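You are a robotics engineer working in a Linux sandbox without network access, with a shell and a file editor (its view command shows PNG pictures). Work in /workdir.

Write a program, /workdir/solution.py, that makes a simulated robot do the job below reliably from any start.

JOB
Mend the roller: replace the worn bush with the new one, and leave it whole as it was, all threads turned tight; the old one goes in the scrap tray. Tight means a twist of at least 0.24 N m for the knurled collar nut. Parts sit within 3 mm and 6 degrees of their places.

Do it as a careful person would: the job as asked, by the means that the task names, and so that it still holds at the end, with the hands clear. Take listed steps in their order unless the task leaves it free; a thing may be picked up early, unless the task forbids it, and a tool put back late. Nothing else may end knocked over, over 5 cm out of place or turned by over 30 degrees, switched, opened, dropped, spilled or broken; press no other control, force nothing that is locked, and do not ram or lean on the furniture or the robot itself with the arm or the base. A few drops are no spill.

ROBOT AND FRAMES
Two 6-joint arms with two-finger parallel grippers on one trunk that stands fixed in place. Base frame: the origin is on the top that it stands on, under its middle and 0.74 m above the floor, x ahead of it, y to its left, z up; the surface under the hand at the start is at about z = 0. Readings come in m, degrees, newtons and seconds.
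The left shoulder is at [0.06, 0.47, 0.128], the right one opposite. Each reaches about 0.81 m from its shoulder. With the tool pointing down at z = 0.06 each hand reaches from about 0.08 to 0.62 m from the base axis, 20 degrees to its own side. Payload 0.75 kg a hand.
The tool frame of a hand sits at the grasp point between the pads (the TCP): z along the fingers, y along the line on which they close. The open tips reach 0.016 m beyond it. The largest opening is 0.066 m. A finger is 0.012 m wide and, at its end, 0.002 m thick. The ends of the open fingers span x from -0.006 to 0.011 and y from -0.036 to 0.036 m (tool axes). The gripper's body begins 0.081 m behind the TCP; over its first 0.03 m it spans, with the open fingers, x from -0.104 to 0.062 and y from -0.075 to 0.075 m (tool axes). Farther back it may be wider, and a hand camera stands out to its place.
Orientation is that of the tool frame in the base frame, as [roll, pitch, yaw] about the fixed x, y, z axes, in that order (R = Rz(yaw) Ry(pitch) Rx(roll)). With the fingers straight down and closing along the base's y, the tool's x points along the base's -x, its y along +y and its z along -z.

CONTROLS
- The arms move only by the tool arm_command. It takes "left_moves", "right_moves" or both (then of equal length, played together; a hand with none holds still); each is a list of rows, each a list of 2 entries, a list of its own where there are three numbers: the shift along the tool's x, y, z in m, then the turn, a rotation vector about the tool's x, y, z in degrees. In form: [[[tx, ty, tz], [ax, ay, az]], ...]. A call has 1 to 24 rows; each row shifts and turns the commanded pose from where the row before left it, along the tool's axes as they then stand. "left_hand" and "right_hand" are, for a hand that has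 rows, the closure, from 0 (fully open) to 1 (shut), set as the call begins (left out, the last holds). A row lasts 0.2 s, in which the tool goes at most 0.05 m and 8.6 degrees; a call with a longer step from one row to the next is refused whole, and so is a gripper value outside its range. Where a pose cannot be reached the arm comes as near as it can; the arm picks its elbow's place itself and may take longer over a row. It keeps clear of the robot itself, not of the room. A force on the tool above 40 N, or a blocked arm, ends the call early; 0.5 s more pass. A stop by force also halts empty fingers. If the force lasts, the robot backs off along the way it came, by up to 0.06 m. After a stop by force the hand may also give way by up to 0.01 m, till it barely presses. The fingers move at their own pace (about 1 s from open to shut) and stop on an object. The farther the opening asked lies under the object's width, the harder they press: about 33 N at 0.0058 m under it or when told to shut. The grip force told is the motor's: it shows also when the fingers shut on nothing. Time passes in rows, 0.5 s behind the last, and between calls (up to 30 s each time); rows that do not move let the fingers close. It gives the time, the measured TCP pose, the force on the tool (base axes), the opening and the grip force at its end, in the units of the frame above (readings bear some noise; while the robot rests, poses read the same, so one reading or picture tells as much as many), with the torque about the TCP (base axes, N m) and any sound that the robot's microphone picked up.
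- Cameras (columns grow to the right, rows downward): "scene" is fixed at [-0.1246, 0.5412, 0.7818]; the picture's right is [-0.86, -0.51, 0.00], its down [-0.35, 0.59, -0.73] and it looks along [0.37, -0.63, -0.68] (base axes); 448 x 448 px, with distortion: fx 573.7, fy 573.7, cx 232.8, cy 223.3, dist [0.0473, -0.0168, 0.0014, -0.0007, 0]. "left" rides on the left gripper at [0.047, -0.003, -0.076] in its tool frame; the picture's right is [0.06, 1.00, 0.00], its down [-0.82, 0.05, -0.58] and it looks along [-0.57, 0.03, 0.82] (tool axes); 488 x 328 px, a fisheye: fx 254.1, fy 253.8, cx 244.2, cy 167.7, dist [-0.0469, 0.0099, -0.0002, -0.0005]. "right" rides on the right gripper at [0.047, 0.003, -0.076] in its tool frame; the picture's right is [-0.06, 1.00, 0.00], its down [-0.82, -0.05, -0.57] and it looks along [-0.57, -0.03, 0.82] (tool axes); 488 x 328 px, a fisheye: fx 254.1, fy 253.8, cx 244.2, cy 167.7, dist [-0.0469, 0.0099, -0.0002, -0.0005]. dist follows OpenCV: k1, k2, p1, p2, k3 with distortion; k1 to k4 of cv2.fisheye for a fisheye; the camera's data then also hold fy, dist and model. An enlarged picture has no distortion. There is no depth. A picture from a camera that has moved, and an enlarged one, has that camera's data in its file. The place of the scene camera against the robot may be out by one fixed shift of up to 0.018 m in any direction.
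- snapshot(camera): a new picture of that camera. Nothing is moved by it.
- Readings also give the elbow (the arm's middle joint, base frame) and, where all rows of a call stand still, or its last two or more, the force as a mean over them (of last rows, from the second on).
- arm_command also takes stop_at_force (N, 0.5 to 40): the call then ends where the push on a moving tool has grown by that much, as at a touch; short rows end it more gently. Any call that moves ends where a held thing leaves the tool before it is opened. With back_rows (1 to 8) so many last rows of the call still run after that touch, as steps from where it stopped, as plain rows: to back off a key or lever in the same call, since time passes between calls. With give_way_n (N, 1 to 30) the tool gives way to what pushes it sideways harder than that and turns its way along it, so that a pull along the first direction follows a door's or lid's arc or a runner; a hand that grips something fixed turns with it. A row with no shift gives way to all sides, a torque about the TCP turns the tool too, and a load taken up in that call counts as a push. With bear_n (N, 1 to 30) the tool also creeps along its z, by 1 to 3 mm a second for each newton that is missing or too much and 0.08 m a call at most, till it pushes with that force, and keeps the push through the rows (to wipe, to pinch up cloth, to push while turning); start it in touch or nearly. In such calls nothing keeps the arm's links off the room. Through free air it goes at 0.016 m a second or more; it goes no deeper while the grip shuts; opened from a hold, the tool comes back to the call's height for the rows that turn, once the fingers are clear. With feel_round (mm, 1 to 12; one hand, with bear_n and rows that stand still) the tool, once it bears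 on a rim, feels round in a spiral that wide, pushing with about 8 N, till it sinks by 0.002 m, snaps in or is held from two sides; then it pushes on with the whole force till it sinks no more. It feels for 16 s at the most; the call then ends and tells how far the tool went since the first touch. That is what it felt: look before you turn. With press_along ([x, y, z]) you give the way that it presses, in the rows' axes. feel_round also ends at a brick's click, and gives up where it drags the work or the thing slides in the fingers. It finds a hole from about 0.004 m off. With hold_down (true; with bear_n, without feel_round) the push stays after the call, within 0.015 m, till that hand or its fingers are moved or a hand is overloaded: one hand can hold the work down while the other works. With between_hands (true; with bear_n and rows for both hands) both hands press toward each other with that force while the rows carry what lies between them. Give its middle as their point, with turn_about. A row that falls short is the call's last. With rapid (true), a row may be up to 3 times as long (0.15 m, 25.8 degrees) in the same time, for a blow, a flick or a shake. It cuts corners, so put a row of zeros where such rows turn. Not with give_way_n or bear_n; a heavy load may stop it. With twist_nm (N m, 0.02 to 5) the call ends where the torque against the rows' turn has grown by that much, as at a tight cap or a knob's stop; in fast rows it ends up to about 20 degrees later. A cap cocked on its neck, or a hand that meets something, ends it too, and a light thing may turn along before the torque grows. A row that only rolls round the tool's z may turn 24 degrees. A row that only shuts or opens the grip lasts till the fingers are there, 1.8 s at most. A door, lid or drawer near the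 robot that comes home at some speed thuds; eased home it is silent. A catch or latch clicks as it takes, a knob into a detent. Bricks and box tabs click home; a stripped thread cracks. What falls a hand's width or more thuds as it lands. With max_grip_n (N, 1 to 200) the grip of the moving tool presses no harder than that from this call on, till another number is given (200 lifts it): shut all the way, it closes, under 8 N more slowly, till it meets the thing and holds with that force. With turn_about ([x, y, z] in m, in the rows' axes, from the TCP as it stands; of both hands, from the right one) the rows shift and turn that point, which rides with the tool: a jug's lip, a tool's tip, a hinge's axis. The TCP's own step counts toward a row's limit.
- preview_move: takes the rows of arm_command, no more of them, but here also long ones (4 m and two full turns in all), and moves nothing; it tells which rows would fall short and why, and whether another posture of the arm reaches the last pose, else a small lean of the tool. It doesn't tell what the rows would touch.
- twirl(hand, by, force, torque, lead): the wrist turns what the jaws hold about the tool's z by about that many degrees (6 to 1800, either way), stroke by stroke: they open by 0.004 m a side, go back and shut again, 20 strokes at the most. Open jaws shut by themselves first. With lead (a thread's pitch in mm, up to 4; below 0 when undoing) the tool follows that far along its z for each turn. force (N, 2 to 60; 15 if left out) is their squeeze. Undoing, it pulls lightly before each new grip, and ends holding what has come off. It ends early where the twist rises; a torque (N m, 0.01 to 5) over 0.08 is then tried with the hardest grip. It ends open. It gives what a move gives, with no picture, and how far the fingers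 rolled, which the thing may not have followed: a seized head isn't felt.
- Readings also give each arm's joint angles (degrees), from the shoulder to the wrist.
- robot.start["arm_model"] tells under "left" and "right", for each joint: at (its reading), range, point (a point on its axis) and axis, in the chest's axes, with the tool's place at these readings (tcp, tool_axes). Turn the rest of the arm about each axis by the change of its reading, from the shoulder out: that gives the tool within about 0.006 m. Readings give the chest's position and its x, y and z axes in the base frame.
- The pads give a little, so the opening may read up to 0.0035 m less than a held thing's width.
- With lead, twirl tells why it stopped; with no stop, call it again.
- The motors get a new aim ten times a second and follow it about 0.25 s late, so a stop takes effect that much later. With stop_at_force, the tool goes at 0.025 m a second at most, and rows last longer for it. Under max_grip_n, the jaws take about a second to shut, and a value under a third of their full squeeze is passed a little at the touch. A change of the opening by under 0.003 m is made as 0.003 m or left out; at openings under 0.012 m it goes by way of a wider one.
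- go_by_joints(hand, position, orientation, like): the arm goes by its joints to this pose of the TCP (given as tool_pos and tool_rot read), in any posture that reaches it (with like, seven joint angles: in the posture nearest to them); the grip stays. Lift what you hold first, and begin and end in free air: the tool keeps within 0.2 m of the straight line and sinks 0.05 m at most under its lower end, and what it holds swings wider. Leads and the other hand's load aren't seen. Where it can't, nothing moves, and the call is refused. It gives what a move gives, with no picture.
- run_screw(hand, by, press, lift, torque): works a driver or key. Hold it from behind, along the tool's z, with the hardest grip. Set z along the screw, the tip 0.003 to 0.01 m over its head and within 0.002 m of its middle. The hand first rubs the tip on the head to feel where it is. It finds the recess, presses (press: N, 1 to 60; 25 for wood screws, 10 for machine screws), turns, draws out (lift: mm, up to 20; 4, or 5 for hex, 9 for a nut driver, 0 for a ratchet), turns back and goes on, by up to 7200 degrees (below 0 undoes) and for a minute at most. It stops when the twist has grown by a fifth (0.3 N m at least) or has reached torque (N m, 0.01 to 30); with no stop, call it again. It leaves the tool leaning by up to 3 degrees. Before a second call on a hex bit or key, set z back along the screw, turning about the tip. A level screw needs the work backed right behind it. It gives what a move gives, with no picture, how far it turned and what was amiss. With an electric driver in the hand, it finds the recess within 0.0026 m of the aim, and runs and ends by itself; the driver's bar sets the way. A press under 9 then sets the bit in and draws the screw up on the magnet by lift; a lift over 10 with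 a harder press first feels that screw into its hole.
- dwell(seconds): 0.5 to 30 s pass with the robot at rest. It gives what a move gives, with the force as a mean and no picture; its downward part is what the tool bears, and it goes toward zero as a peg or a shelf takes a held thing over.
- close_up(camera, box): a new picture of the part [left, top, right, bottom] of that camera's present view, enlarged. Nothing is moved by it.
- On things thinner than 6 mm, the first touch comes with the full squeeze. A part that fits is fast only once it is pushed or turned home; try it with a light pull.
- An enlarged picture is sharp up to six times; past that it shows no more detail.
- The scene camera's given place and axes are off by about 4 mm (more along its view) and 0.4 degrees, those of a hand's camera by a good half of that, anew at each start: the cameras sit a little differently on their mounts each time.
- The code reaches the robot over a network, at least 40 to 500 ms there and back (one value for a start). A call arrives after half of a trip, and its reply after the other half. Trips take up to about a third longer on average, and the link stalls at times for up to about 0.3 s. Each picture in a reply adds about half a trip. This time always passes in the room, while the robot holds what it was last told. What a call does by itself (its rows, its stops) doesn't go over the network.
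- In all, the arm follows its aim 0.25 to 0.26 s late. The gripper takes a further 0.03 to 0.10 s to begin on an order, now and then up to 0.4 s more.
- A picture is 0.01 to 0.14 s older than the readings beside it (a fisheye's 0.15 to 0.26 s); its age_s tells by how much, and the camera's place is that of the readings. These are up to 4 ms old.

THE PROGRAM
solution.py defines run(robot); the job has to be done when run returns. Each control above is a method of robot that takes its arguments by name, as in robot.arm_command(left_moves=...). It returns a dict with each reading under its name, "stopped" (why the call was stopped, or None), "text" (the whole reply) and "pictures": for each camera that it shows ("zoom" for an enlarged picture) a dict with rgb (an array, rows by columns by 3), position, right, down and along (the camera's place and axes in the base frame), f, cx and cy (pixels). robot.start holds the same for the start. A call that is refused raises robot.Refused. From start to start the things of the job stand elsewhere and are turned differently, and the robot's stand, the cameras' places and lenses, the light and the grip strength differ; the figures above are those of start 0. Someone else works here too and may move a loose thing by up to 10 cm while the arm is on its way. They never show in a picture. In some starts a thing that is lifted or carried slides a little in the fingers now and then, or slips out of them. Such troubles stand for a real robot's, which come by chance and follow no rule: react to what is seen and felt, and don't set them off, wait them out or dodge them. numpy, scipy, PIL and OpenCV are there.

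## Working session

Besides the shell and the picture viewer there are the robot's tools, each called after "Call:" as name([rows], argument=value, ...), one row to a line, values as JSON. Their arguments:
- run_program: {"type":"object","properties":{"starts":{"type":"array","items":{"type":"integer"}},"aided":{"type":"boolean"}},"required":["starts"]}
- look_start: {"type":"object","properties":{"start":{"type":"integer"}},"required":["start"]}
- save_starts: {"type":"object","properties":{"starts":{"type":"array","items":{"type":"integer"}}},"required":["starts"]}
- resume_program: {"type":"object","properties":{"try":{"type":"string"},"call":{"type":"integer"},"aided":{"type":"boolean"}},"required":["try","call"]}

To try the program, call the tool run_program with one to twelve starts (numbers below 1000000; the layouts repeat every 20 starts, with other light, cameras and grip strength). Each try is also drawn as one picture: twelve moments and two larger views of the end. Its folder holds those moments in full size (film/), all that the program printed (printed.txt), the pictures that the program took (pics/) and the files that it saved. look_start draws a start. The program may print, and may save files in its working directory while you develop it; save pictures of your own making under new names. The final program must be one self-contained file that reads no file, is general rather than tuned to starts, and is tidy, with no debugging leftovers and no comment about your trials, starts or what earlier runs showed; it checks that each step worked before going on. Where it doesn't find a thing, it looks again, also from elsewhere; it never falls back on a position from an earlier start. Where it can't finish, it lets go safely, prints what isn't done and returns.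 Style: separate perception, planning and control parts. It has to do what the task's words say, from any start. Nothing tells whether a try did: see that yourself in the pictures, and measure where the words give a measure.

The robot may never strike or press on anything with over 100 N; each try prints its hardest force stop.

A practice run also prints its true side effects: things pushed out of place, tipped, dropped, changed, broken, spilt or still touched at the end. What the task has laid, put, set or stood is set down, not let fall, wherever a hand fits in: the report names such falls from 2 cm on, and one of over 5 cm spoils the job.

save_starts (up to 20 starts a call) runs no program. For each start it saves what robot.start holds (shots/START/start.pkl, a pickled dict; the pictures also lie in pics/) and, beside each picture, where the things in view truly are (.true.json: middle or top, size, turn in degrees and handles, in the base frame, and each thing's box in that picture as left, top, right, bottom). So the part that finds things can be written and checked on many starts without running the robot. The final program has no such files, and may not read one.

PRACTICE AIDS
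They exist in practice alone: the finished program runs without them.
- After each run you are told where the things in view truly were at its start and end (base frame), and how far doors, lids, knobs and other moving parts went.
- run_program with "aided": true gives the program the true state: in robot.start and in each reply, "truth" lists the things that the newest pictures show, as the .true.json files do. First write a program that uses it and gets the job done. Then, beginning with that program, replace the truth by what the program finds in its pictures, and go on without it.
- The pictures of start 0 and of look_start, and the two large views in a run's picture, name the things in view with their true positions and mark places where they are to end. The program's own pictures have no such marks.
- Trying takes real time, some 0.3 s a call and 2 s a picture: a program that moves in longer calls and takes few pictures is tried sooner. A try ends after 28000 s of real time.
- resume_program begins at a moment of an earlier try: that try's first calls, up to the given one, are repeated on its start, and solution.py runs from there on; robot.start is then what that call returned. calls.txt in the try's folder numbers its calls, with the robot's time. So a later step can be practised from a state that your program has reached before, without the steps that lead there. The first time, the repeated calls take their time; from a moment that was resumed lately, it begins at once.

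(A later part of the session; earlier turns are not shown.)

```bash
cd /workdir; ls; wc -l src/*.py; cat dev/mk.sh dev/mkc.sh dev/n.sh; ls runs | tail -20
```

```text
dev
pics
runs
shots
solution.py
src
start0
  112 src/a_base.py
  113 src/b_shapes.py
  505 src/c_view.py
  283 src/d_plan.py
  326 src/e_arm.py
  607 src/f_job.py
 1946 total
#!/bin/sh
cd /workdir && cat src/[a-f]_*.py dev/note.py > solution.py && python3 -c "import solution"
#!/bin/sh
# dev/mkc.sh seed n "names"
cd /workdir && cat src/[a-f]_*.py dev/note.py dev/chaos.py > solution.py
echo "CHAOS_TILT=${4:-0};CHAOS_SEED=$1;CHAOS_N=$2;CHAOS_PARTS=[n for n in CHAOS_SPAN if any(k in n for k in '$3'.split())]" >> solution.py; python3 -c "import solution"
#!/bin/sh
# dev/n.sh run from to : notes without looks
grep -v "^  look\|^  File\|^    " /workdir/runs/$1/notes.txt | sed -n "/$2/,/${3:-NEVER}/p" | cut -c1-${W:-150}
022_start16
023_start19
024_start1
024_start11
024_start16
025_start0
025_start2
025_start3
025_start4
025_start5
025_start6
026_start10
026_start3
026_start5
026_start7
027_start12
027_start13
027_start5
027_start8
027_start9
```

```bash
cd /workdir; cat src/a_base.py src/b_shapes.py src/d_plan.py
```

```text
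"""Mend the bending roller: take its stack apart, swap the bush and build it up again.

The file has four parts: known shapes, perception, planning and control; the job's steps come last.
Lengths are in metres and angles in radians; poses are 4 x 4 matrices in the robot's base frame.
"""
from collections import Counter, namedtuple
from functools import cached_property

import cv2
import numpy as np
from scipy.spatial.transform import Rotation

DEG = np.pi / 180
UP = np.array([0.0, 0.0, 1.0])


class Trouble(Exception):
    """A step did not work out."""


def pose(R=None, p=None):
    T = np.eye(4)
    if R is not None:
        T[:3, :3] = R
    if p is not None:
        T[:3, 3] = p
    return T


def inv(T):
    return pose(T[:3, :3].T, -T[:3, :3].T @ T[:3, 3])


def apply(T, points):
    return np.asarray(points, float) @ T[:3, :3].T + T[:3, 3]


def turn(vector):
    return cv2.Rodrigues(np.asarray(vector, float))[0]


def turn_vector(R):
    return Rotation.from_matrix(R).as_rotvec()


def unit(v):
    v = np.asarray(v, float)
    return v / np.maximum(np.linalg.norm(v, axis=-1, keepdims=True), 1e-12)


def from_axes(axes):
    u, _, vt = np.linalg.svd(np.array(axes, float).T)
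    return u @ vt


def nudged(T, x):
    """T shifted by x[:3] and turned about its own origin by x[3:6], both in the parent's axes."""
    return pose(turn(x[3:6]) @ T[:3, :3], T[:3, 3] + x[:3])


def raised(T, by):
    return pose(p=UP * by) @ T


def lean(T):
    """The sine of the angle between a pose's z axis and the vertical."""
    return np.hypot(*T[:2, 2])


def distance(a, b):
    """How far apart points are as seen from above."""
    return np.linalg.norm((a - b)[..., :2], axis=-1)


def gap(A, B):
    """The nudge that takes pose A to pose B."""
    return np.r_[B[:3, 3] - A[:3, 3], turn_vector(B[:3, :3] @ A[:3, :3].T)]


def wrap(angle):
    return (angle + np.pi) % (2 * np.pi) - np.pi


def facing(yaw, tilt=0.0):
    """Tool axes with the fingers down, the camera looking along the heading yaw and the hand tilted that way."""
    return turn(UP * yaw) @ np.diag([-1.0, 1.0, -1.0]) @ turn([0, tilt, 0])


def heading(T):
    return np.arctan2(T[1, 1], T[0, 1]) - np.pi / 2


def grid(first, second, step, axes=(0, 1)):
    """Shifts over two ranges along two of the axes."""
    a, b = np.meshgrid(*(np.arange(low, high + step / 2, step) for low, high in (first, second)))
    return a.reshape(-1, 1) * np.eye(3)[axes[0]] + b.reshape(-1, 1) * np.eye(3)[axes[1]]


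def robust_fit(misfit, x, scale, prior=0, rounds=3):
    """Gauss-Newton with Cauchy weights; the last `prior` residuals keep their full weight."""
    x = np.array(x, float)
    for _ in range(rounds):
        r = misfit(x)
        J = np.array([(misfit(x + 1e-6 * e) - r) / 1e-6 for e in np.eye(len(x))]).T
        step = np.zeros(len(x))
        for _ in range(4):
            w = 1 / np.sqrt(1 + ((r + J @ step) / scale) ** 2)
            w[len(r) - prior:] = 1
            step = -np.linalg.lstsq(J * w[:, None], r * w, rcond=None)[0]
        x += step
    return x, (J * w[:, None]).T @ (J * w[:, None])

# ---------------------------------------------------------------------------------------------
# Known shapes
# ---------------------------------------------------------------------------------------------

# The roller, in a frame on the table under its pin, with y toward the big bending die.
PLATE_HALF, PLATE_Y, PLATE_RIM, PLATE_FOOT = 0.0998, (-0.0698, 0.1798), 0.0104, 0.001
PLATE_CORNERS = np.array([[x, y, z] for x in (-PLATE_HALF, PLATE_HALF) for y in PLATE_Y for z in (0, PLATE_RIM)])
DISC_Y, DISC_RADIUS, DISC_RIM = 0.0549, 0.0934, 0.0334
DIE_Y, DIE_RADIUS, DIE_RIM = 0.0948, 0.0432, 0.0725
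PLATE_TOP, DISC_TOP, DIE_TOP = 0.012, 0.034, 0.074
SHANK_RADIUS, SHANK_TOP, THREAD_TOP, PIN_TOP, PITCH = 0.010, 0.079, 0.098, 0.1145, 0.0015

TOP_HALF = (0.4, 0.7)  # the roller is bolted to the middle of the table, which stands against a wall
TRAY_HALF, TRAY_RIM, TRAY_FLOOR = (0.07, 0.055), 0.035, 0.004
LEAFLET_HALF, LEAFLET_TOP, LEAFLET_LEAN = 0.21, 0.267, 25 * DEG

# A finger in the tool frame, y counted from its inner face: a hull round it, and the ends of its outline's
# straight stretches (tip, heel of the tip, a point up its back, a point up its inner edge).
WIDEST = 0.066
FINGER_HULL = np.array([[11, -1, 18], [-3, -1, 18], [11, 3, 18], [21, 0, -35], [21, 45, -35], [22, 60, -60],
                        [-30, 2, -80], [20, -1, -80], [-30, 60, -80]]) / 1000
FINGER_CORNERS = np.array([[8.9, 0.2, 16.2], [-1.5, 0.2, 16.2], [15.5, 18.2, -20], [-19.7, 4.7, -40]]) / 1000

# Colour changes across an edge, as weights on red, green and blue.
ANY, BRIGHTER, LESS_RED, WARMER = (0, 0, 0), (0.5, 0.5, 0), (-1, 1, 0), (1, 0, -1)


class Part:
    """A turned part of the stack, in a frame at the middle of its foot; all sizes are given in mm.

    outer and inner are its profile as (radius, height) from the foot up. width is what the fingers span,
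    seat the height of its foot on the roller, mouths the heights at which it meets a closer fit on its way there,
    hold the TCP's place (back from the axis, up from the foot) and tint the range of its colour.
    """

    def __init__(self, name, outer, inner, width, seat, mouths, hold, tint):
        self.name, self.tint = name, np.array(tint)
        self.outer, self.inner, self.mouths, self.hold = (np.array(sizes) / 1000 for sizes in (outer, inner, mouths, hold))
        self.width, self.seat = width / 1000, seat / 1000
        self.radius, self.height = max(self.outer[:, 0].max(), self.width / 2), self.outer[-1, 1]
        self.reversible = self.outer[0, 0] == self.outer[-1, 0]
        self.lying = np.pi / 2 + np.arctan2(self.radius - self.width / 2, self.height)

    def contains(self, points, margin=0.0001):
        r, z = np.hypot(points[..., 0], points[..., 1]), points[..., 2]
        between = (r < np.interp(z, *self.outer.T[::-1]) - margin) & (r > np.interp(z, *self.inner.T[::-1]) + margin)
        return between & (z > margin) & (z < self.height - margin)

    def hull(self, margin=0.0):
        """Corners of a prism round the part."""
        r = self.radius + margin
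        angles = np.arange(12) * np.pi / 6
        return np.array([[r * np.cos(a), r * np.sin(a), z] for a in angles for z in (-margin, self.height + margin)])

    @cached_property
    def skin(self):
        """Points over its outside."""
        heights = np.linspace(0, self.height, 12)
        return np.array([[r * np.cos(a), r * np.sin(a), z] for a in np.arange(16) * np.pi / 8
                         for r, z in zip(np.interp(heights, *self.outer.T[::-1]), heights)])

    def middle(self, place):
        return apply(place, UP * self.height / 2)

    def footprint(self, place):
        """Its radius as seen from above."""
        return np.hypot(self.radius, self.height / 2 * lean(place))

    def extent(self, place):
        """The heights of its lowest and its highest point."""
        axis, bulge = place[2, 3] + self.outer[:, 1] * place[2, 2], self.outer[:, 0] * lean(place)
        return (axis - bulge).min(), (axis + bulge).max()

    def resting(self, spot, R):
        """Its pose when it is turned by R and rests on the spot."""
        place = pose(R, spot - R @ UP * self.height / 2)
        return raised(place, spot[2] - self.extent(place)[0])

    def toppled(self):
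        """The ways in which it can come to rest other than upright."""
        yaws = np.arange(0, 180 if self.reversible else 360, 15) * DEG
        on_its_side = [turn(UP * yaw) @ turn([0, self.lying, 0]) for yaw in yaws]
        return on_its_side if self.reversible else on_its_side + [turn([0, np.pi, 0])]

    def attitudes(self, step):
        """Turns that point its axis every way, about a step apart."""
        tilts = np.arange(0, (np.pi / 2 if self.reversible else np.pi) + step / 2, step)
        return [turn(UP * yaw) @ turn([0, tilt, 0]) for tilt in tilts
                for yaw in np.linspace(0, 2 * np.pi, int(2 * np.pi * abs(np.sin(tilt)) / step) + 1, endpoint=False)]

    def turned_up(self, place, up):
        """The same pose, told from the other end if both are alike and its axis points away from up."""
        flip = self.reversible and place[:3, 2] @ up < 0
        return place @ pose(turn([np.pi, 0, 0]), UP * self.height) if flip else place


BUSH_PROFILE = [(20, 0), (20, 4), (14, 4.01), (14, 43), (13, 44)], [(11.3, 0), (10.15, 1), (10.15, 43), (11.3, 44)]
CAP = Part("grease nipple cap", [(9, 0), (9, 14), (7, 16)], [(3.5, 0), (3.5, 11), (0, 11.01)],
           width=18, seat=105, mouths=[114.5], hold=(3, 19), tint=[(-0.15, 0.35, -0.9), (0.2, 2.5, 0.6)])
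NUT = Part("collar nut", [(17.15, 0), (17.15, 16)], [(6, 0), (5.25, 0.75), (5.25, 15.25), (6, 16)],
           width=36, seat=89, mouths=[114.5, 98], hold=(0, 21), tint=[(-0.3, -0.6, -0.9), (0.1, 0.25, 0.6)])
COLLAR = Part("thrust collar", [(20.2, 0), (21, 0.8), (21, 9.2), (20.2, 10)], [(6.2, 0), (5.3, 0.9), (5.3, 9.1), (6.2, 10)],
              width=42, seat=79, mouths=[114.5, 98], hold=(3, 17.5), tint=[(-0.35, -0.7, -2.5), (0.1, 0.1, -0.45)])
SLEEVE = Part("steel sleeve", [(23.3, 0), (24.5, 1.2), (24.5, 38.8), (23.3, 40)], [(15.4, 0), (14.3, 1.1), (14.3, 38.9), (15.4, 40)],
              width=49, seat=38, mouths=[78], hold=(0, 30), tint=[(-0.3, -0.6, -1.3), (0.12, 0.25, 0.5)])
WORN_BUSH = Part("worn bush", *BUSH_PROFILE,
                 width=28, seat=34, mouths=[79], hold=(0, 34), tint=[(-0.02, -0.3, -2.2), (0.35, 0.22, -0.4)])
NEW_BUSH = Part("new bush", *BUSH_PROFILE,
                width=28, seat=34, mouths=[79], hold=(0, 34), tint=[(0.14, 0.24, -1.6), (0.7, 1.6, 0.3)])
AS_FOUND = [WORN_BUSH, SLEEVE, COLLAR, NUT, CAP]
MENDED = [NEW_BUSH, SLEEVE, COLLAR, NUT, CAP]




# ---------------------------------------------------------------------------------------------
# Planning
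# ---------------------------------------------------------------------------------------------

HOVER = 0.055
TILTS = (-55 * DEG, 40 * DEG)  # how far the hand can tilt, back and forth, with its fingers at the table


def from_cylinder(points, centre, radius, top):
    return np.maximum(distance(points, centre) - radius, points[..., 2] - top)


def from_box(points, frame, half, top):
    local = apply(inv(frame), points)
    return np.maximum(np.max(np.abs(local[..., :2]) - half, -1), local[..., 2] - top)


def from_rod(points, a, b, radius):
    along = np.clip((points - a) @ (b - a) / ((b - a) @ (b - a)), 0, 1)
    return np.linalg.norm(points - a - along[..., None] * (b - a), axis=-1) - radius


def hand_points(opening):
    """Points over the outside of the fingers and the gripper's body, in the tool frame."""
    fingers = [(x, 500 * opening + y, z) for xs, ys, z in (((-2, 9), (1, 3), 16), ((-7, 12), (1, 11), 0), ((-14, 16), (3, 20), -20),
                                                           ((-22, 22), (5, 42), -45)) for x in xs for y in ys]
    body = [(x, y, z) for z in (-81, -111, -150) for x, y in ((-104, 0), (-104, 30), (-75, 50), (-45, 75), (0, 75), (40, 75),
                                                              (55, 45), (66, 15), (0, 0), (-50, 0), (0, 40), (40, 0))]
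    half = np.array(fingers + body) / 1000
    return np.vstack([half, half * [1, -1, 1]])


def endwise(held):
    """Whether a part at this pose in the tool frame has its ends between the fingers."""
    return abs(held[1, 2]) > 0.7


def opening_for(part, held=np.eye(4)):
    return min((part.height if endwise(held) else part.width) + 0.024, WIDEST)


def between(a, b, t, spin):
    """The pose a share t of the way from a to b, turning by spin about the vertical."""
    rest = gap(pose(turn(UP * spin) @ a[:3, :3], a[:3, 3]), b)
    return nudged(pose(turn(UP * spin * t) @ a[:3, :3], a[:3, 3]), rest * t)


def upright(T):
    """The same pose of the tool, but with the fingers straight down."""
    return pose(facing(heading(T)), T[:3, 3])


def above(T, height):
    """The tool's pose, raised so that its lowest point is no lower than the height."""
    return raised(T, max(0.0, height - apply(T, hand_points(WIDEST))[:, 2].min()))


def holding(part, place, yaw, tilt=0.0):
    """The tool's pose for gripping a part that rests at this pose."""
    if tilt == 0 and place[2, 2] > 0.9:
        return pose(facing(yaw), place[:3, 3]) @ pose(p=[-part.hold[0], 0, -part.hold[1]])
    by_the_ends = endwise(inv(pose(facing(yaw))) @ place)
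    waist = apply(place, UP * (part.height / 2 if by_the_ends else max(part.height / 2, part.hold[1] - 0.006)))
    return above(pose(facing(yaw, tilt), waist) @ pose(p=[-0.003, 0, -0.006]), part.extent(place)[0] + 0.0025)


def righting(part, held):
    """The tilt of the hand that has the held part upright."""
    x, _, z = part.turned_up(held, -UP)[:3, 2]
    return np.pi / 2 if endwise(held) else np.arctan2(x, -z)


def setting_tilt(part, held):
    """The tilt of the hand for setting a held part down: upright if that can be done and matters, else as it will rest."""
    if endwise(held):
        return 0.0
    tilts = wrap(righting(part, held) + np.array([0, part.lying, -part.lying, np.pi]))
    if part is WORN_BUSH:
        return min(tilts, key=abs)
    return np.clip(next(tilt for tilt in tilts if TILTS[0] - 14 * DEG < tilt < TILTS[1] + 14 * DEG), *TILTS)


def setting(part, held, spot, yaw):
    """The tool's pose that has the held part resting on the spot."""
    R = facing(yaw, setting_tilt(part, held))
    return part.resting(spot, R @ held[:3, :3]) @ inv(held)


def threading(part, held, foot, yaw):
    """The tool's pose that has the held part truly upright, with its foot there."""
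    held = part.turned_up(held, -UP)
    R = facing(yaw) @ turn(np.cross(held[:3, 2], -UP))
    return pose(R, foot - R @ held[:3, 3])


class Bench:
    """What rests where on the table and on the roller's pin, and the room that is left between."""

    def __init__(self, roller, shoulders):
        self.roller, self.shoulders = roller, shoulders
        self.stack = {part: raised(roller, part.seat) for part in AS_FOUND}
        self.places = {}
        self.tray = self.leaflet = None
        self.mast = np.zeros(3)
        self.unusable = []

    def on_pin(self, height):
        return self.roller[:3, 3] + UP * height

    def stack_solids(self):
        return [(SHANK_RADIUS, SHANK_TOP), (0.005, PIN_TOP)] + [(part.radius, part.extent(place)[1]) for part, place in self.stack.items()]

    def cylinders(self):
        """The round things that are known, as (x, y, radius, low, high)."""
        solids = [(apply(self.roller, [0, DISC_Y, 0]), DISC_RADIUS, PLATE_TOP, DISC_TOP),
                  (apply(self.roller, [0, DIE_Y, 0]), DIE_RADIUS, DISC_TOP, DIE_TOP),
                  (apply(self.roller, [0, DIE_Y, 0]), 0.011, DIE_TOP, DIE_TOP + 0.009), (self.mast, 0.05, 0, 0.115)]
        solids += [(self.on_pin(0), radius, DISC_TOP, top) for radius, top in self.stack_solids()]
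        solids += [(part.middle(place), part.footprint(place), *part.extent(place)) for part, place in self.places.items()]
        solids += [(shoulder, 0.11, 0, 0.03) for shoulder in self.shoulders]
        return np.array([(*centre[:2], *sizes) for centre, *sizes in solids])

    def solids(self):
        """The corners of the plate and of the round things."""
        round_things = [np.vstack([ring([x, y, z], radius, 36, ANY).points for z in heights]) for x, y, radius, *heights in self.cylinders()]
        return [apply(self.roller, PLATE_CORNERS)] + round_things

    def in_tray(self, point):
        return self.tray is not None and from_box(point, self.tray, TRAY_HALF, TRAY_RIM) < 0

    def ground(self, points):
        """The height of the surface under each point."""
        flat, disc, die = points * [1, 1, 0], apply(self.roller, [0, DISC_Y, 0]), apply(self.roller, [0, DIE_Y, 0])
        on_plate = from_box(flat, pose(self.roller[:3, :3], disc), (PLATE_HALF, PLATE_Y[1] - DISC_Y), 1) < 0
        return np.select([distance(flat, die) < DIE_RADIUS, distance(flat, disc) < DISC_RADIUS, on_plate, self.in_tray(flat)],
                         [DIE_TOP, DISC_TOP, PLATE_TOP, TRAY_FLOOR], 0.0)

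    def on_ground(self, point):
        return np.array([*point[:2], self.ground(point)])

    def from_edge(self, points):
        """How far in from the table's edge each point is."""
        return np.min(TOP_HALF - np.abs(apply(inv(self.roller), points)[..., :2]), -1)

    def from_roller(self, points):
        return np.min([from_box(points, self.roller @ pose(p=[0, DISC_Y, 0]), (PLATE_HALF, PLATE_Y[1] - DISC_Y), PLATE_TOP),
                       from_cylinder(points, apply(self.roller, [0, DISC_Y, 0]), DISC_RADIUS, DISC_TOP),
                       from_cylinder(points, apply(self.roller, [0, DIE_Y, 0]), DIE_RADIUS, DIE_TOP),
                       from_cylinder(points, apply(self.roller, [0, DIE_Y, 0]), 0.012, DIE_TOP + 0.009)], 0)

    def from_robot(self, points):
        gaps = [from_cylinder(points, self.mast, 0.058, 0.05), from_cylinder(points, self.mast, 0.046, 0.115),
                from_rod(points, self.mast + [-0.01, 0, 0.11], self.mast + [-0.22, 0, 0.7], 0.03)]
        for shoulder in self.shoulders:
            gaps += [from_cylinder(points, shoulder, 0.115, 0.03), from_cylinder(points, shoulder, 0.065, 0.2),
                     from_box(points, pose(p=shoulder * [1, 1, 0] - [0.12, 0, 0]), (0.1, 0.06), 0.07)]
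        return np.min(gaps, 0)

    def from_leaflet(self, points):
        if self.leaflet is None:
            return np.ones(points.shape[:-1])
        x, y, z = np.moveaxis(apply(inv(self.leaflet), points), -1, 0)
        face = z * np.sin(LEAFLET_LEAN) - x * np.cos(LEAFLET_LEAN) - 0.008
        return np.max([face, np.abs(y) - LEAFLET_HALF - 0.015, z - LEAFLET_TOP, x - 0.22], 0)

    def room(self, points, ignore=()):
        """How far each point is from the nearest thing, leaving out the parts, "pin" or "tray" named."""
        wall = TOP_HALF[0] - apply(inv(self.roller), points)[..., 0]
        gaps = [wall, self.from_roller(points), self.from_robot(points), self.from_leaflet(points)]
        gaps += [from_cylinder(points, part.middle(place), part.footprint(place), part.extent(place)[1])
                 for part, place in self.places.items() if part not in ignore]
        if "pin" not in ignore:
            gaps += [from_cylinder(points, self.roller[:3, 3], *solid) for solid in self.stack_solids()]
        if self.tray is not None and "tray" not in ignore:
            walls = from_box(points, self.tray, np.add(TRAY_HALF, 0.005), TRAY_RIM)
            gaps.append(np.maximum(walls, -from_box(points, self.tray, np.subtract(TRAY_HALF, 0.008), 1)))
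        return np.min(gaps, 0)

    def clearance(self, poses, points, ignore=()):
        """The least room round points that ride with the tool, for each pose."""
        poses = np.array(poses)
        return self.room(np.einsum("nij,mj->nmi", poses[:, :3, :3], points) + poses[:, None, :3, 3], ignore).min(1)

    def best_pose(self, chain, poses, costs, opening, ignore):
        """Of these poses, the cheapest that the hand can come down to with room to spare, and that room."""
        there, *over = (self.clearance([raised(T, z) for T in poses], hand_points(opening), ignore) for z in (0, 0.012, 0.035, 0.06))
        room = np.where(there < 0, there - 0.01, np.minimum(np.min(over, 0), there + 0.008))
        for i in np.argsort(costs - np.minimum(room, 0.015)):
            if chain.reaches(poses[i]) and chain.reaches(upright(raised(poses[i], HOVER))):
                return poses[i], room[i]
        return None, -np.inf

    def best_heading(self, chain, tool_at, opening, ignore, liked=0.0):
        """The pose tool_at(yaw) with room to spare whose heading is nearest the liked one, and that room."""
        turns = np.arange(-180, 180, 15) * DEG
        return self.best_pose(chain, [tool_at(liked + angle) for angle in turns], 0.002 * np.abs(turns), opening, ignore)

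    def best_grasp(self, chain, part, yaws):
        """The best grasp at these headings, and its room; a toppled part is taken at a tilt that lets the hand stand it up."""
        place, poses, costs = self.places[part], [], []
        stays = place[2, 2] > 0.9 or part is WORN_BUSH
        for tilt in np.array([0, -15, 15, -30, 30, 40, -45, -55]) * DEG:
            for yaw in yaws:
                poses.append(holding(part, place, yaw, tilt))
                needed = 0.0 if stays else righting(part, inv(poses[-1]) @ place)
                beyond = max(needed - TILTS[1], TILTS[0] - needed, 0)
                costs.append(0.001 * abs(wrap(yaw)) + (0.02 if stays else 0.002) * abs(tilt) + 0.015 * beyond)
        return self.best_pose(chain, poses, np.array(costs), opening_for(part, inv(poses[0]) @ place), [part])

    def grasp(self, chain, part):
        """How to take a loose part; one that lies close along something else is taken by its ends."""
        place = self.places[part]
        along = np.arctan2(*place[1::-1, 2]) + np.array([0, np.pi])
        grasp, room = self.best_grasp(chain, part, np.arange(-180, 180, 15) * DEG if lean(place) < 0.15 else along)
        if room < -0.012 and lean(place) > 0.9:
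            grasp, room = max((grasp, room), self.best_grasp(chain, part, along + np.pi / 2), key=lambda choice: choice[1])
        if room < -0.018:
            raise Trouble(f"the hand has no room to take the {part.name}")
        return grasp

    def free_spots(self, part, chains, near, avoid=(), wanted=0.05):
        """Spots for a part that each of the arms reaches, those with the wanted room and near a point first."""
        spots = TABLE[::2, ::2].reshape(-1, 3)
        room = np.where(self.ground(spots) > 0, 0, self.room(spots, [part]))
        for other in [place[:3, 3] for p, place in self.places.items() if p is not part] + self.unusable + list(avoid):
            room = np.minimum(room, distance(spots, other) - 0.035)
        cost = distance(spots, near) + 8 * np.maximum(wanted - room, 0)
        cost += 4 * np.maximum(0.09 - self.from_robot(spots), 0) + 4 * np.maximum(0.1 - self.from_leaflet(spots), 0)
        usable = (room > part.radius + 0.008) & (self.from_edge(spots) > 0.08)
        for chain in chains:
            usable &= (chain.spare_reach(spots + UP * 0.09) > 0) & (distance(spots, chain.shoulder) > 0.19)
        return spots[usable][np.argsort(cost[usable])]

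    def parking(self, chain, part, held, taker, near, avoid=()):
        """The spot and the heading at which an arm is to set a held part down for the taker to take it up again."""
        plain = abs(setting_tilt(part, held)) < 20 * DEG
        wanted = 0.05 if plain and not endwise(held) else 0.09
        for spot in self.free_spots(part, [chain, taker], near, avoid, wanted)[:400:1 if plain else 4]:
            liked = 0.0 if plain else chain.bearing(spot) + np.pi / 2
            T, room = self.best_heading(chain, lambda yaw: setting(part, held, spot, yaw), WIDEST, [part], liked)
            if room > 0.01 and self.best_heading(taker, lambda yaw: holding(part, pose(p=spot), yaw), WIDEST, [part])[1] > 0.01:
                return spot, heading(T)
        raise Trouble(f"there is no room to set the {part.name} down")

    def lookout(self, chain, target, yaw, height, points, aside=0.0):
        """A pose with room round it from which the hand's camera sees the target, that far to one side."""
        yaw = chain.bearing(target) + np.clip(wrap(yaw - chain.bearing(target)), -135 * DEG, 135 * DEG)
        spots = target * [1, 1, 0] + grid((-0.21, 0.21), (-0.21, 0.21), 0.03) @ turn(-UP * yaw) + UP * height
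        spots = np.array([chain.within_reach(spot) for spot in spots])
        poses = [pose(facing(yaw), spot) for spot in spots]
        ahead, left, _ = ((spots - target) @ turn(UP * yaw)).T
        cost = np.hypot(2 * ahead, np.abs(left) - aside) + 30 * np.maximum(0.025 - self.clearance(poses, points), 0)
        cost += 10 * (distance(spots, chain.shoulder) < 0.2) + 10 * ~np.array([chain.reaches(T) for T in poses])
        return poses[np.argmin(cost + 0.05 * distance(spots, chain.shoulder))]

    def way(self, chain, start, goal, points):
        """Poses by which the hand, with these points riding on it, gets from start to goal with room to spare."""
        def cost(stops):
            samples = [between(a, b, t, chain.spin(a, b)) for a, b in zip([start] + stops, stops) for t in np.linspace(0, 1, 10)]
            steps = np.linalg.norm(np.diff([T[:3, 3] for T in samples], axis=0), axis=1) + 0.002
            room = np.minimum(self.clearance(samples, points), [apply(T, points)[:, 2].min() - 0.025 for T in samples])
            room = np.minimum(room, [distance(T[:3, 3], chain.shoulder) - 0.14 for T in samples])
            return np.sum(steps * (1 + (np.maximum(0.025 - room[1:], 0) / 0.005) ** 2))

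        options = [[goal]]
        for height in (0.1, 0.14, 0.17, 0.2, 0.25, 0.31):
            first, last = (chain.moved(T, [*T[:2, 3], max(height, T[2, 3])]) for T in (start, goal))
            options.append([first, last, goal])
            options += [[first, chain.moved(T, [x, (start[1, 3] + goal[1, 3]) / 2, height]), last, goal]
                        for x in (0.16, 0.22) for T in (start, goal)]
        return min(options, key=cost)

    def stroke(self, chain):
        """The widest range of headings through which the hand can turn the nut."""
        yaws = np.arange(-155, 156, 10) * DEG + chain.bearing(self.roller[:3, 3])
        poses = [holding(NUT, raised(self.roller, NUT.seat), yaw) for yaw in yaws]
        room = self.clearance(poses, hand_points(NUT.width + 0.016), ["pin"])
        runs = [(i, j) for i in range(len(yaws)) for j in range(i + 6, min(i + 25, len(yaws)))]
        i, j = max(runs, key=lambda run: min(room[run[0]:run[1] + 1].min(), 0.02) + 0.0005 * (run[1] - run[0])
                   + 1e-5 * np.cos(yaws[run[1]]))
        return yaws[i], yaws[j]
```

```bash
cd /workdir; cat src/e_arm.py
```

```text
# ---------------------------------------------------------------------------------------------
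# Control
# ---------------------------------------------------------------------------------------------

STILL = [[0, 0, 0], [0, 0, 0]]
MOST_ROLL = 157 * DEG


class Slip(Trouble):
    """A hand has lost what it held."""

    def __init__(self, arm, part):
        super().__init__(f"the {part.name} slipped from the {arm.side} hand")
        self.part, self.near = part, (arm.pose[:3, 3] + arm.came_from) / 2


class Chain:
    """An arm's kinematics."""

    def __init__(self, start, side):
        model = start["arm_model"][side]
        chest = pose(from_axes(start["chest axes"]), start["chest position"])
        self.live = [i for i, axis in enumerate(model["axis"]) if np.linalg.norm(axis) > 0.5]
        self.at = np.radians(model["at"])[self.live]
        self.limits = np.radians(model["range"])[self.live]
        self.axes = unit(np.array(model["axis"])[self.live] @ chest[:3, :3].T)
        self.points = apply(chest, np.array(model["point"])[self.live])
        self.tool_at = chest @ pose(from_axes(model["tool_axes"]), model["tcp"])
        self.shoulder, elbow, wrist = self.points[[1, 2, 4]]
        self.span = np.linalg.norm(elbow - self.shoulder) + np.linalg.norm(wrist - elbow) - 0.025
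        upper, fore = unit([elbow - self.shoulder, wrist - elbow])
        self.straight_elbow = self.at[2] - np.arctan2(np.cross(upper, fore) @ self.axes[2], upper @ fore)
        self.hand_length = np.linalg.norm(self.tool_at[:3, 3] - wrist)
        self.roll_sense = -np.sign(self.axes[5] @ self.tool_at[:3, 2])

    def bearing(self, position):
        return np.arctan2(*(position - self.shoulder)[1::-1])

    def roll(self, T):
        """How far the wrist is turned from the middle of its range, with the hand pointing down at T."""
        return wrap(heading(T) - self.bearing(T[:3, 3]))

    def spin(self, a, b):
        """The turn about the vertical that takes the hand from a to b within its wrist's range."""
        return self.roll(b) - self.roll(a) + wrap(self.bearing(b[:3, 3]) - self.bearing(a[:3, 3]))

    def moved(self, T, position):
        """The pose within reach that is nearest the position and has the wrist as it is at T."""
        position = self.within_reach(np.array(position))
        return pose(turn(UP * (self.bearing(position) - self.bearing(T[:3, 3]))) @ T[:3, :3], position)

    def spare_reach(self, positions):
        """How much farther the arm could comfortably stretch, with the fingers pointing down."""
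        return self.span - np.linalg.norm(positions + UP * self.hand_length - self.shoulder, axis=-1)

    def within_reach(self, position):
        """The position, drawn in toward the shoulder's upright axis as far as needed."""
        out = (position - self.shoulder) * [1, 1, 0]
        rise = position[2] + self.hand_length - self.shoulder[2]
        return position - unit(out) * max(np.linalg.norm(out) - np.sqrt(self.span**2 - rise**2), 0)

    def allows(self, q, margin=0.0):
        return np.all((q > self.limits[:, 0] + margin) & (q < self.limits[:, 1] - margin))

    def reaches(self, T):
        """Whether the hand gets to T with the joints well within their ranges and the wrist well bent."""
        if lean(T) < 0.1:
            return abs(self.roll(T)) <= MOST_ROLL
        swing = self.bearing(T[:3, 3]) * self.axes[0, 2]
        q = self.joints(T, np.array([swing, 20 * DEG, 90 * DEG, 0, 70 * DEG, self.roll(T) * self.roll_sense]))
        return np.abs(gap(self.tool(q), T)).max() < 1e-4 and self.allows(q, 12 * DEG) and q[2] > 25 * DEG and q[4] > 25 * DEG

    def frames(self, q):
        """The tool's pose and each joint's axis and point at the joint angles q."""
        T, axes, points = np.eye(4), [], []
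        for axis, point, angle in zip(self.axes, self.points, q - self.at):
            axes.append(T[:3, :3] @ axis)
            points.append(apply(T, point))
            R = turn(axis * angle)
            T = T @ pose(R, point - R @ point)
        return T @ self.tool_at, np.array(axes), np.array(points)

    def tool(self, q):
        return self.frames(q)[0]

    def joints(self, T, q):
        """The joint angles near q that put the tool at T, or as near to it as they can."""
        q = np.r_[q[:2], max(q[2], self.straight_elbow + 5 * DEG), q[3:]]
        for _ in range(40):
            now, axes, points = self.frames(q)
            miss = gap(now, T)
            if np.abs(miss).max() < 1e-6:
                break
            J = np.c_[np.cross(axes, now[:3, 3] - points), axes].T
            step = np.linalg.solve(J.T @ J + 1e-5 * np.eye(6), J.T @ miss)
            q = q + step * min(1.0, 0.4 / max(np.abs(step).max(), 1e-9))
        return q


class Calibration:
    """Where a hand truly is at given joint readings, learned from its sightings of the roller.

    A Kalman filter holds joint offsets, a shift of the arm's base, a nudge of the camera's mount,
    and a local error that fades with the distance from the last sighting.
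    """

    LOCAL = np.r_[[0.001] * 3, [0.25 * DEG] * 3]
    SPREAD = np.r_[[3 * DEG] * 6, 0.012, 0.012, 0.004, [0.5 * DEG] * 3, [0.0003] * 3, [0.15 * DEG] * 3, LOCAL]

    def __init__(self, chain, mount):
        self.chain, self.mount = chain, mount
        self.x, self.cover = np.zeros(24), np.diag(self.SPREAD**2)
        self.sighted_at, self.sightings = None, 0

    def fade(self, q):
        if self.sighted_at is None:
            return 0.0
        return np.exp(-np.linalg.norm((q - self.sighted_at) * [2.5, 2.5, 2.5, 1, 1, 0.6]))

    def base(self, x):
        shoulder = pose(p=self.chain.shoulder)
        return nudged(shoulder, x[6:12]) @ inv(shoulder)

    def tool(self, q, x=None):
        x = self.x if x is None else x
        return nudged(self.base(x) @ self.chain.tool(q + x[:6]), x[18:] * self.fade(q))

    def eye(self, x=None):
        """The camera's pose in the tool frame."""
        return nudged(self.mount, (self.x if x is None else x)[12:18])

    def camera(self, q, x=None):
        return self.tool(q, x) @ self.eye(x)

    def joints(self, T, q):
        for _ in range(2):
            plain = inv(self.base(self.x)) @ nudged(T, -self.x[18:] * self.fade(q))
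            q = self.chain.joints(plain, q + self.x[:6]) - self.x[:6]
        return q

    def expect(self, q):
        """Move the filter on to q; gives the camera's pose and how it hangs on the parameters."""
        keep = np.r_[np.ones(18), np.full(6, 0.97 * self.fade(q))]
        self.x, self.sighted_at = self.x * keep, q
        self.cover = self.cover * np.outer(keep, keep) + np.diag((1 - keep**2) * self.SPREAD**2)
        camera = self.camera(q)
        return camera, np.array([gap(camera, self.camera(q, self.x + 1e-6 * e)) / 1e-6 for e in np.eye(24)]).T

    def learn(self, q, slopes, camera, cover):
        """Take in that the camera is at this pose, with this remaining covariance."""
        before = slopes @ self.cover @ slopes.T
        gain = self.cover @ slopes.T @ np.linalg.inv(before)
        for _ in range(4):
            self.x = self.x + gain @ gap(self.camera(q), camera)
        self.cover = self.cover - gain @ (before - cover) @ gain.T
        self.sightings += 1


class Arm:
    """Moves one hand to true poses, making up for the play that friction gives each joint."""

    def __init__(self, robot, side):
        self.robot, self.side = robot, side
        self.chain = Chain(robot.start, side)
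        self.take(robot.start)
        self.aim = self.q
        self.play = np.ones(6)
        self.doubt = np.tile(np.diag([(0.4 * DEG) ** 2, 0.3**2]), (6, 1, 1))
        self.given_mount = inv(self.read) @ View(robot.start["pictures"][side]).given
        self.calibration = Calibration(self.chain, self.given_mount)
        self.part = self.held = None
        self.rest_pose = pose(facing(0), self.chain.shoulder * [1, 0.9, 0] + [0.19, 0, 0.33])
        self.came_from, self.sounds = self.pose[:3, 3], ""

    def take(self, reply):
        self.reply = reply
        reading = lambda name: np.array(reply[f"{self.side}_{name}"], float)
        self.read = pose(Rotation.from_euler("xyz", reading("tool_rot"), degrees=True).as_matrix(), reading("tool_pos"))
        self.q = self.chain.joints(self.read, np.radians(reading("joint angles"))[self.chain.live])
        self.opening, self.force, self.twist = float(reading("opening")), reading("wrist_force"), reading("torque")[2]

    @property
    def pose(self):
        return self.calibration.tool(self.q)

    def points(self):
        """Points over the hand and what it holds, in the tool frame."""
        return np.vstack([hand_points(self.opening)] + ([] if self.part is None else [apply(self.held, self.part.hull())]))

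    def band(self, q):
        """How far each joint usually trails its aim."""
        reach = np.linalg.norm((self.chain.tool(q)[:3, 3] - self.chain.shoulder)[:2])
        return np.array([0.18, 0.2 + 2.0 * reach, 0.42, 0.2, 0.26, 0.2]) * DEG

    def play_rows(self, rows, aim, grip=None, **options):
        """Send rows that end at the joint aim; tells whether all of them ran."""
        options[f"{self.side}_moves"], self.came_from = rows, self.pose[:3, 3]
        if grip is not None:
            options[f"{self.side}_hand"] = float(np.clip(1 - grip / WIDEST, 0, 1))
        try:
            self.take(self.robot.arm_command(**options))
        except self.robot.Refused as refusal:
            raise Trouble(f"a move of the {self.side} arm was refused: {refusal}") from refusal
        self.aim = aim
        self.sounds += str(self.reply.get("heard", ""))
        if self.reply["stopped"]:
            self.forget_aim()
        if self.part is not None and ("left the tool" in str(self.reply["stopped"]) or not self.grips(self.part, self.held)):
            part, self.part = self.part, None
            raise Slip(self, part)
        return not self.reply["stopped"]

    def send(self, aims, **options):
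        """Pass through these joint aims, in rows and calls no longer than the robot takes."""
        step = lambda a, b: gap(np.eye(4), inv(self.chain.tool(a)) @ self.chain.tool(b))
        stops = [self.aim]
        for a, b in zip([self.aim] + aims, aims):
            count = int(np.linalg.norm(step(a, b).reshape(2, 3) / [[0.045], [8 * DEG]], axis=1).max()) + 1
            stops += [a + (b - a) * k / count for k in range(1, count + 1)]
        rows = [(step(a, b).reshape(2, 3) / [[1], [DEG]]).tolist() for a, b in zip(stops, stops[1:])]
        return all(self.play_rows(rows[i:i + 24], stops[i + len(rows[i:i + 24])], **options) for i in range(0, len(rows), 24))

    def roll(self, angle, step=20 * DEG, **options):
        """Turn the wrist alone, anticlockwise as seen from above; tells whether it turned all the way."""
        calls = int(np.ceil(abs(angle) / step / 23))
        count = int(np.ceil(abs(angle) / step / calls))
        rows = [[[0, 0, 0], [0, 0, -angle / calls / count / DEG]]] * count + [STILL]
        return all(self.play_rows(rows, self.aim + np.eye(6)[5] * self.chain.roll_sense * angle / calls, **options) for _ in range(calls))

    def grips(self, part, held):
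        least, most = (part.height, part.height) if endwise(held) else (part.width, 2 * part.radius)
        return least - 0.005 < self.opening < most + 0.003

    def forget_aim(self):
        self.aim = self.q
        self.doubt[:, 0, 0] += (0.5 * DEG) ** 2

    def route(self, T, pace):
        """Joint angles along the straight way to T."""
        start = self.pose
        spin = self.chain.spin(start, T)
        rest = gap(pose(turn(UP * spin) @ start[:3, :3], start[:3, 3]), T)
        count = int(np.ceil(max(np.linalg.norm(rest[:3]) / pace, (abs(spin) + np.linalg.norm(rest[3:])) / (6.5 * DEG), 1)))
        way = [self.q]
        for t in np.arange(1, count + 1) / count:
            way.append(self.calibration.joints(between(start, T, t, spin), way[-1]))
        return way

    def follow(self, way, free=True, **options):
        """Lead each joint along the way by its play, and learn that play from where the joint ends."""
        band = self.band(way[-1])
        lead, sense, aims = self.aim - way[0], np.zeros(6), []
        for before, q in zip(way, way[1:]):
            moving = np.abs(q - before) > 0.05 * DEG / (len(way) - 1)
            sense = np.where(moving, np.sign(q - before), sense)
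            lead = np.where(moving, sense * self.play * self.band(q), lead)
            if not aims:
                aims.append(before + np.where(moving, 0.8 * lead, lead))
            aims.append(q + lead)
        rest = way[-1] + np.where(sense == 0, lead, 0.3 * lead)
        if not self.send(aims + [aims[-1]] * 2 + [rest], **options):
            return False
        self.doubt[:, 0, 0] += (0.05 * DEG + 0.03 * np.abs(way[-1] - way[0]).max()) ** 2
        self.doubt[:, 1, 1] += 0.03**2
        if free:
            slope = np.c_[np.abs(sense), sense * band]
            spread = np.einsum("jab,jb->ja", self.doubt, slope)
            gain = spread / (np.sum(slope * spread, 1) + (0.05 * DEG) ** 2)[:, None]
            self.doubt -= gain[:, :, None] * spread[:, None, :]
            shift, growth = gain.T * (way[-1] - self.q)
            self.aim, self.play = self.aim - shift, np.clip(self.play + growth, 0.3, 2.0)
        return True

    def go(self, T, pace=0.03, free=True, **options):
        """One straight move to T. Unless it is meant to be free of contact, it tells whether it ran to its end."""
        for _ in range(8):
            way = self.route(T, pace)
            if not self.chain.allows(way[-1]):
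                raise Trouble(f"a pose is out of the {self.side} arm's range")
            ran = self.follow(way[:20], free, **options)
            if free and not ran:
                raise Trouble(f"the {self.side} arm was stopped on its way")
            if self.miss(self.calibration.tool(way[:20][-1])) > 0.06 and ran:
                self.forget_aim()
                raise Trouble(f"the {self.side} arm did not follow")
            if len(way) <= 20 or not ran:
                break
        return ran

    def miss(self, T):
        error = gap(self.pose, T)
        return np.linalg.norm(error[:3]) + 0.04 * np.linalg.norm(error[3:])

    def settle(self, T, within=0.001, tries=6, **options):
        """Go to T and correct till the hand is that near to it."""
        for _ in range(tries):
            if self.miss(T) < within:
                break
            self.go(T, **options)
        if self.miss(T) > within + 0.006:
            raise Trouble(f"something is in the way of the {self.side} hand")

    @property
    def give(self):
        """How far the arm yields to about 10 N from below."""
        return np.clip(0.04 * distance(self.pose[:3, 3], self.chain.shoulder) ** 2, 0.002, 0.0065)

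    def touch_down(self, T, deepest):
        """Lower the hand toward T, and past it if need be, and tell whether what it holds is felt to stand."""
        if self.pose[2, 3] > T[2, 3] + 0.006:
            self.go(raised(T, 0.005), pace=0.005, free=False)
        unloaded, step = self.force[2], max(self.give / 2, 0.0015)
        for depth in np.arange(self.give / 2, deepest + 2 * self.give, step):
            before = self.pose[2, 3]
            ran = self.go(raised(T, -depth), pace=0.002, free=False)
            lag, push = self.pose[2, 3] - T[2, 3] + depth, self.force[2] - unloaded
            note("push", depth, lag, before - self.pose[2, 3], push, self.give)
            halted = before - self.pose[2, 3] < 0.4 * step and (lag > self.give or push > 5)
            if ran and (halted or push > 9 and lag > 0.3 * self.give):
                return True
        return False

    def grip(self, opening):
        """Open or shut the fingers, and stop pressing on anything."""
        self.send([self.q], grip=opening)
```

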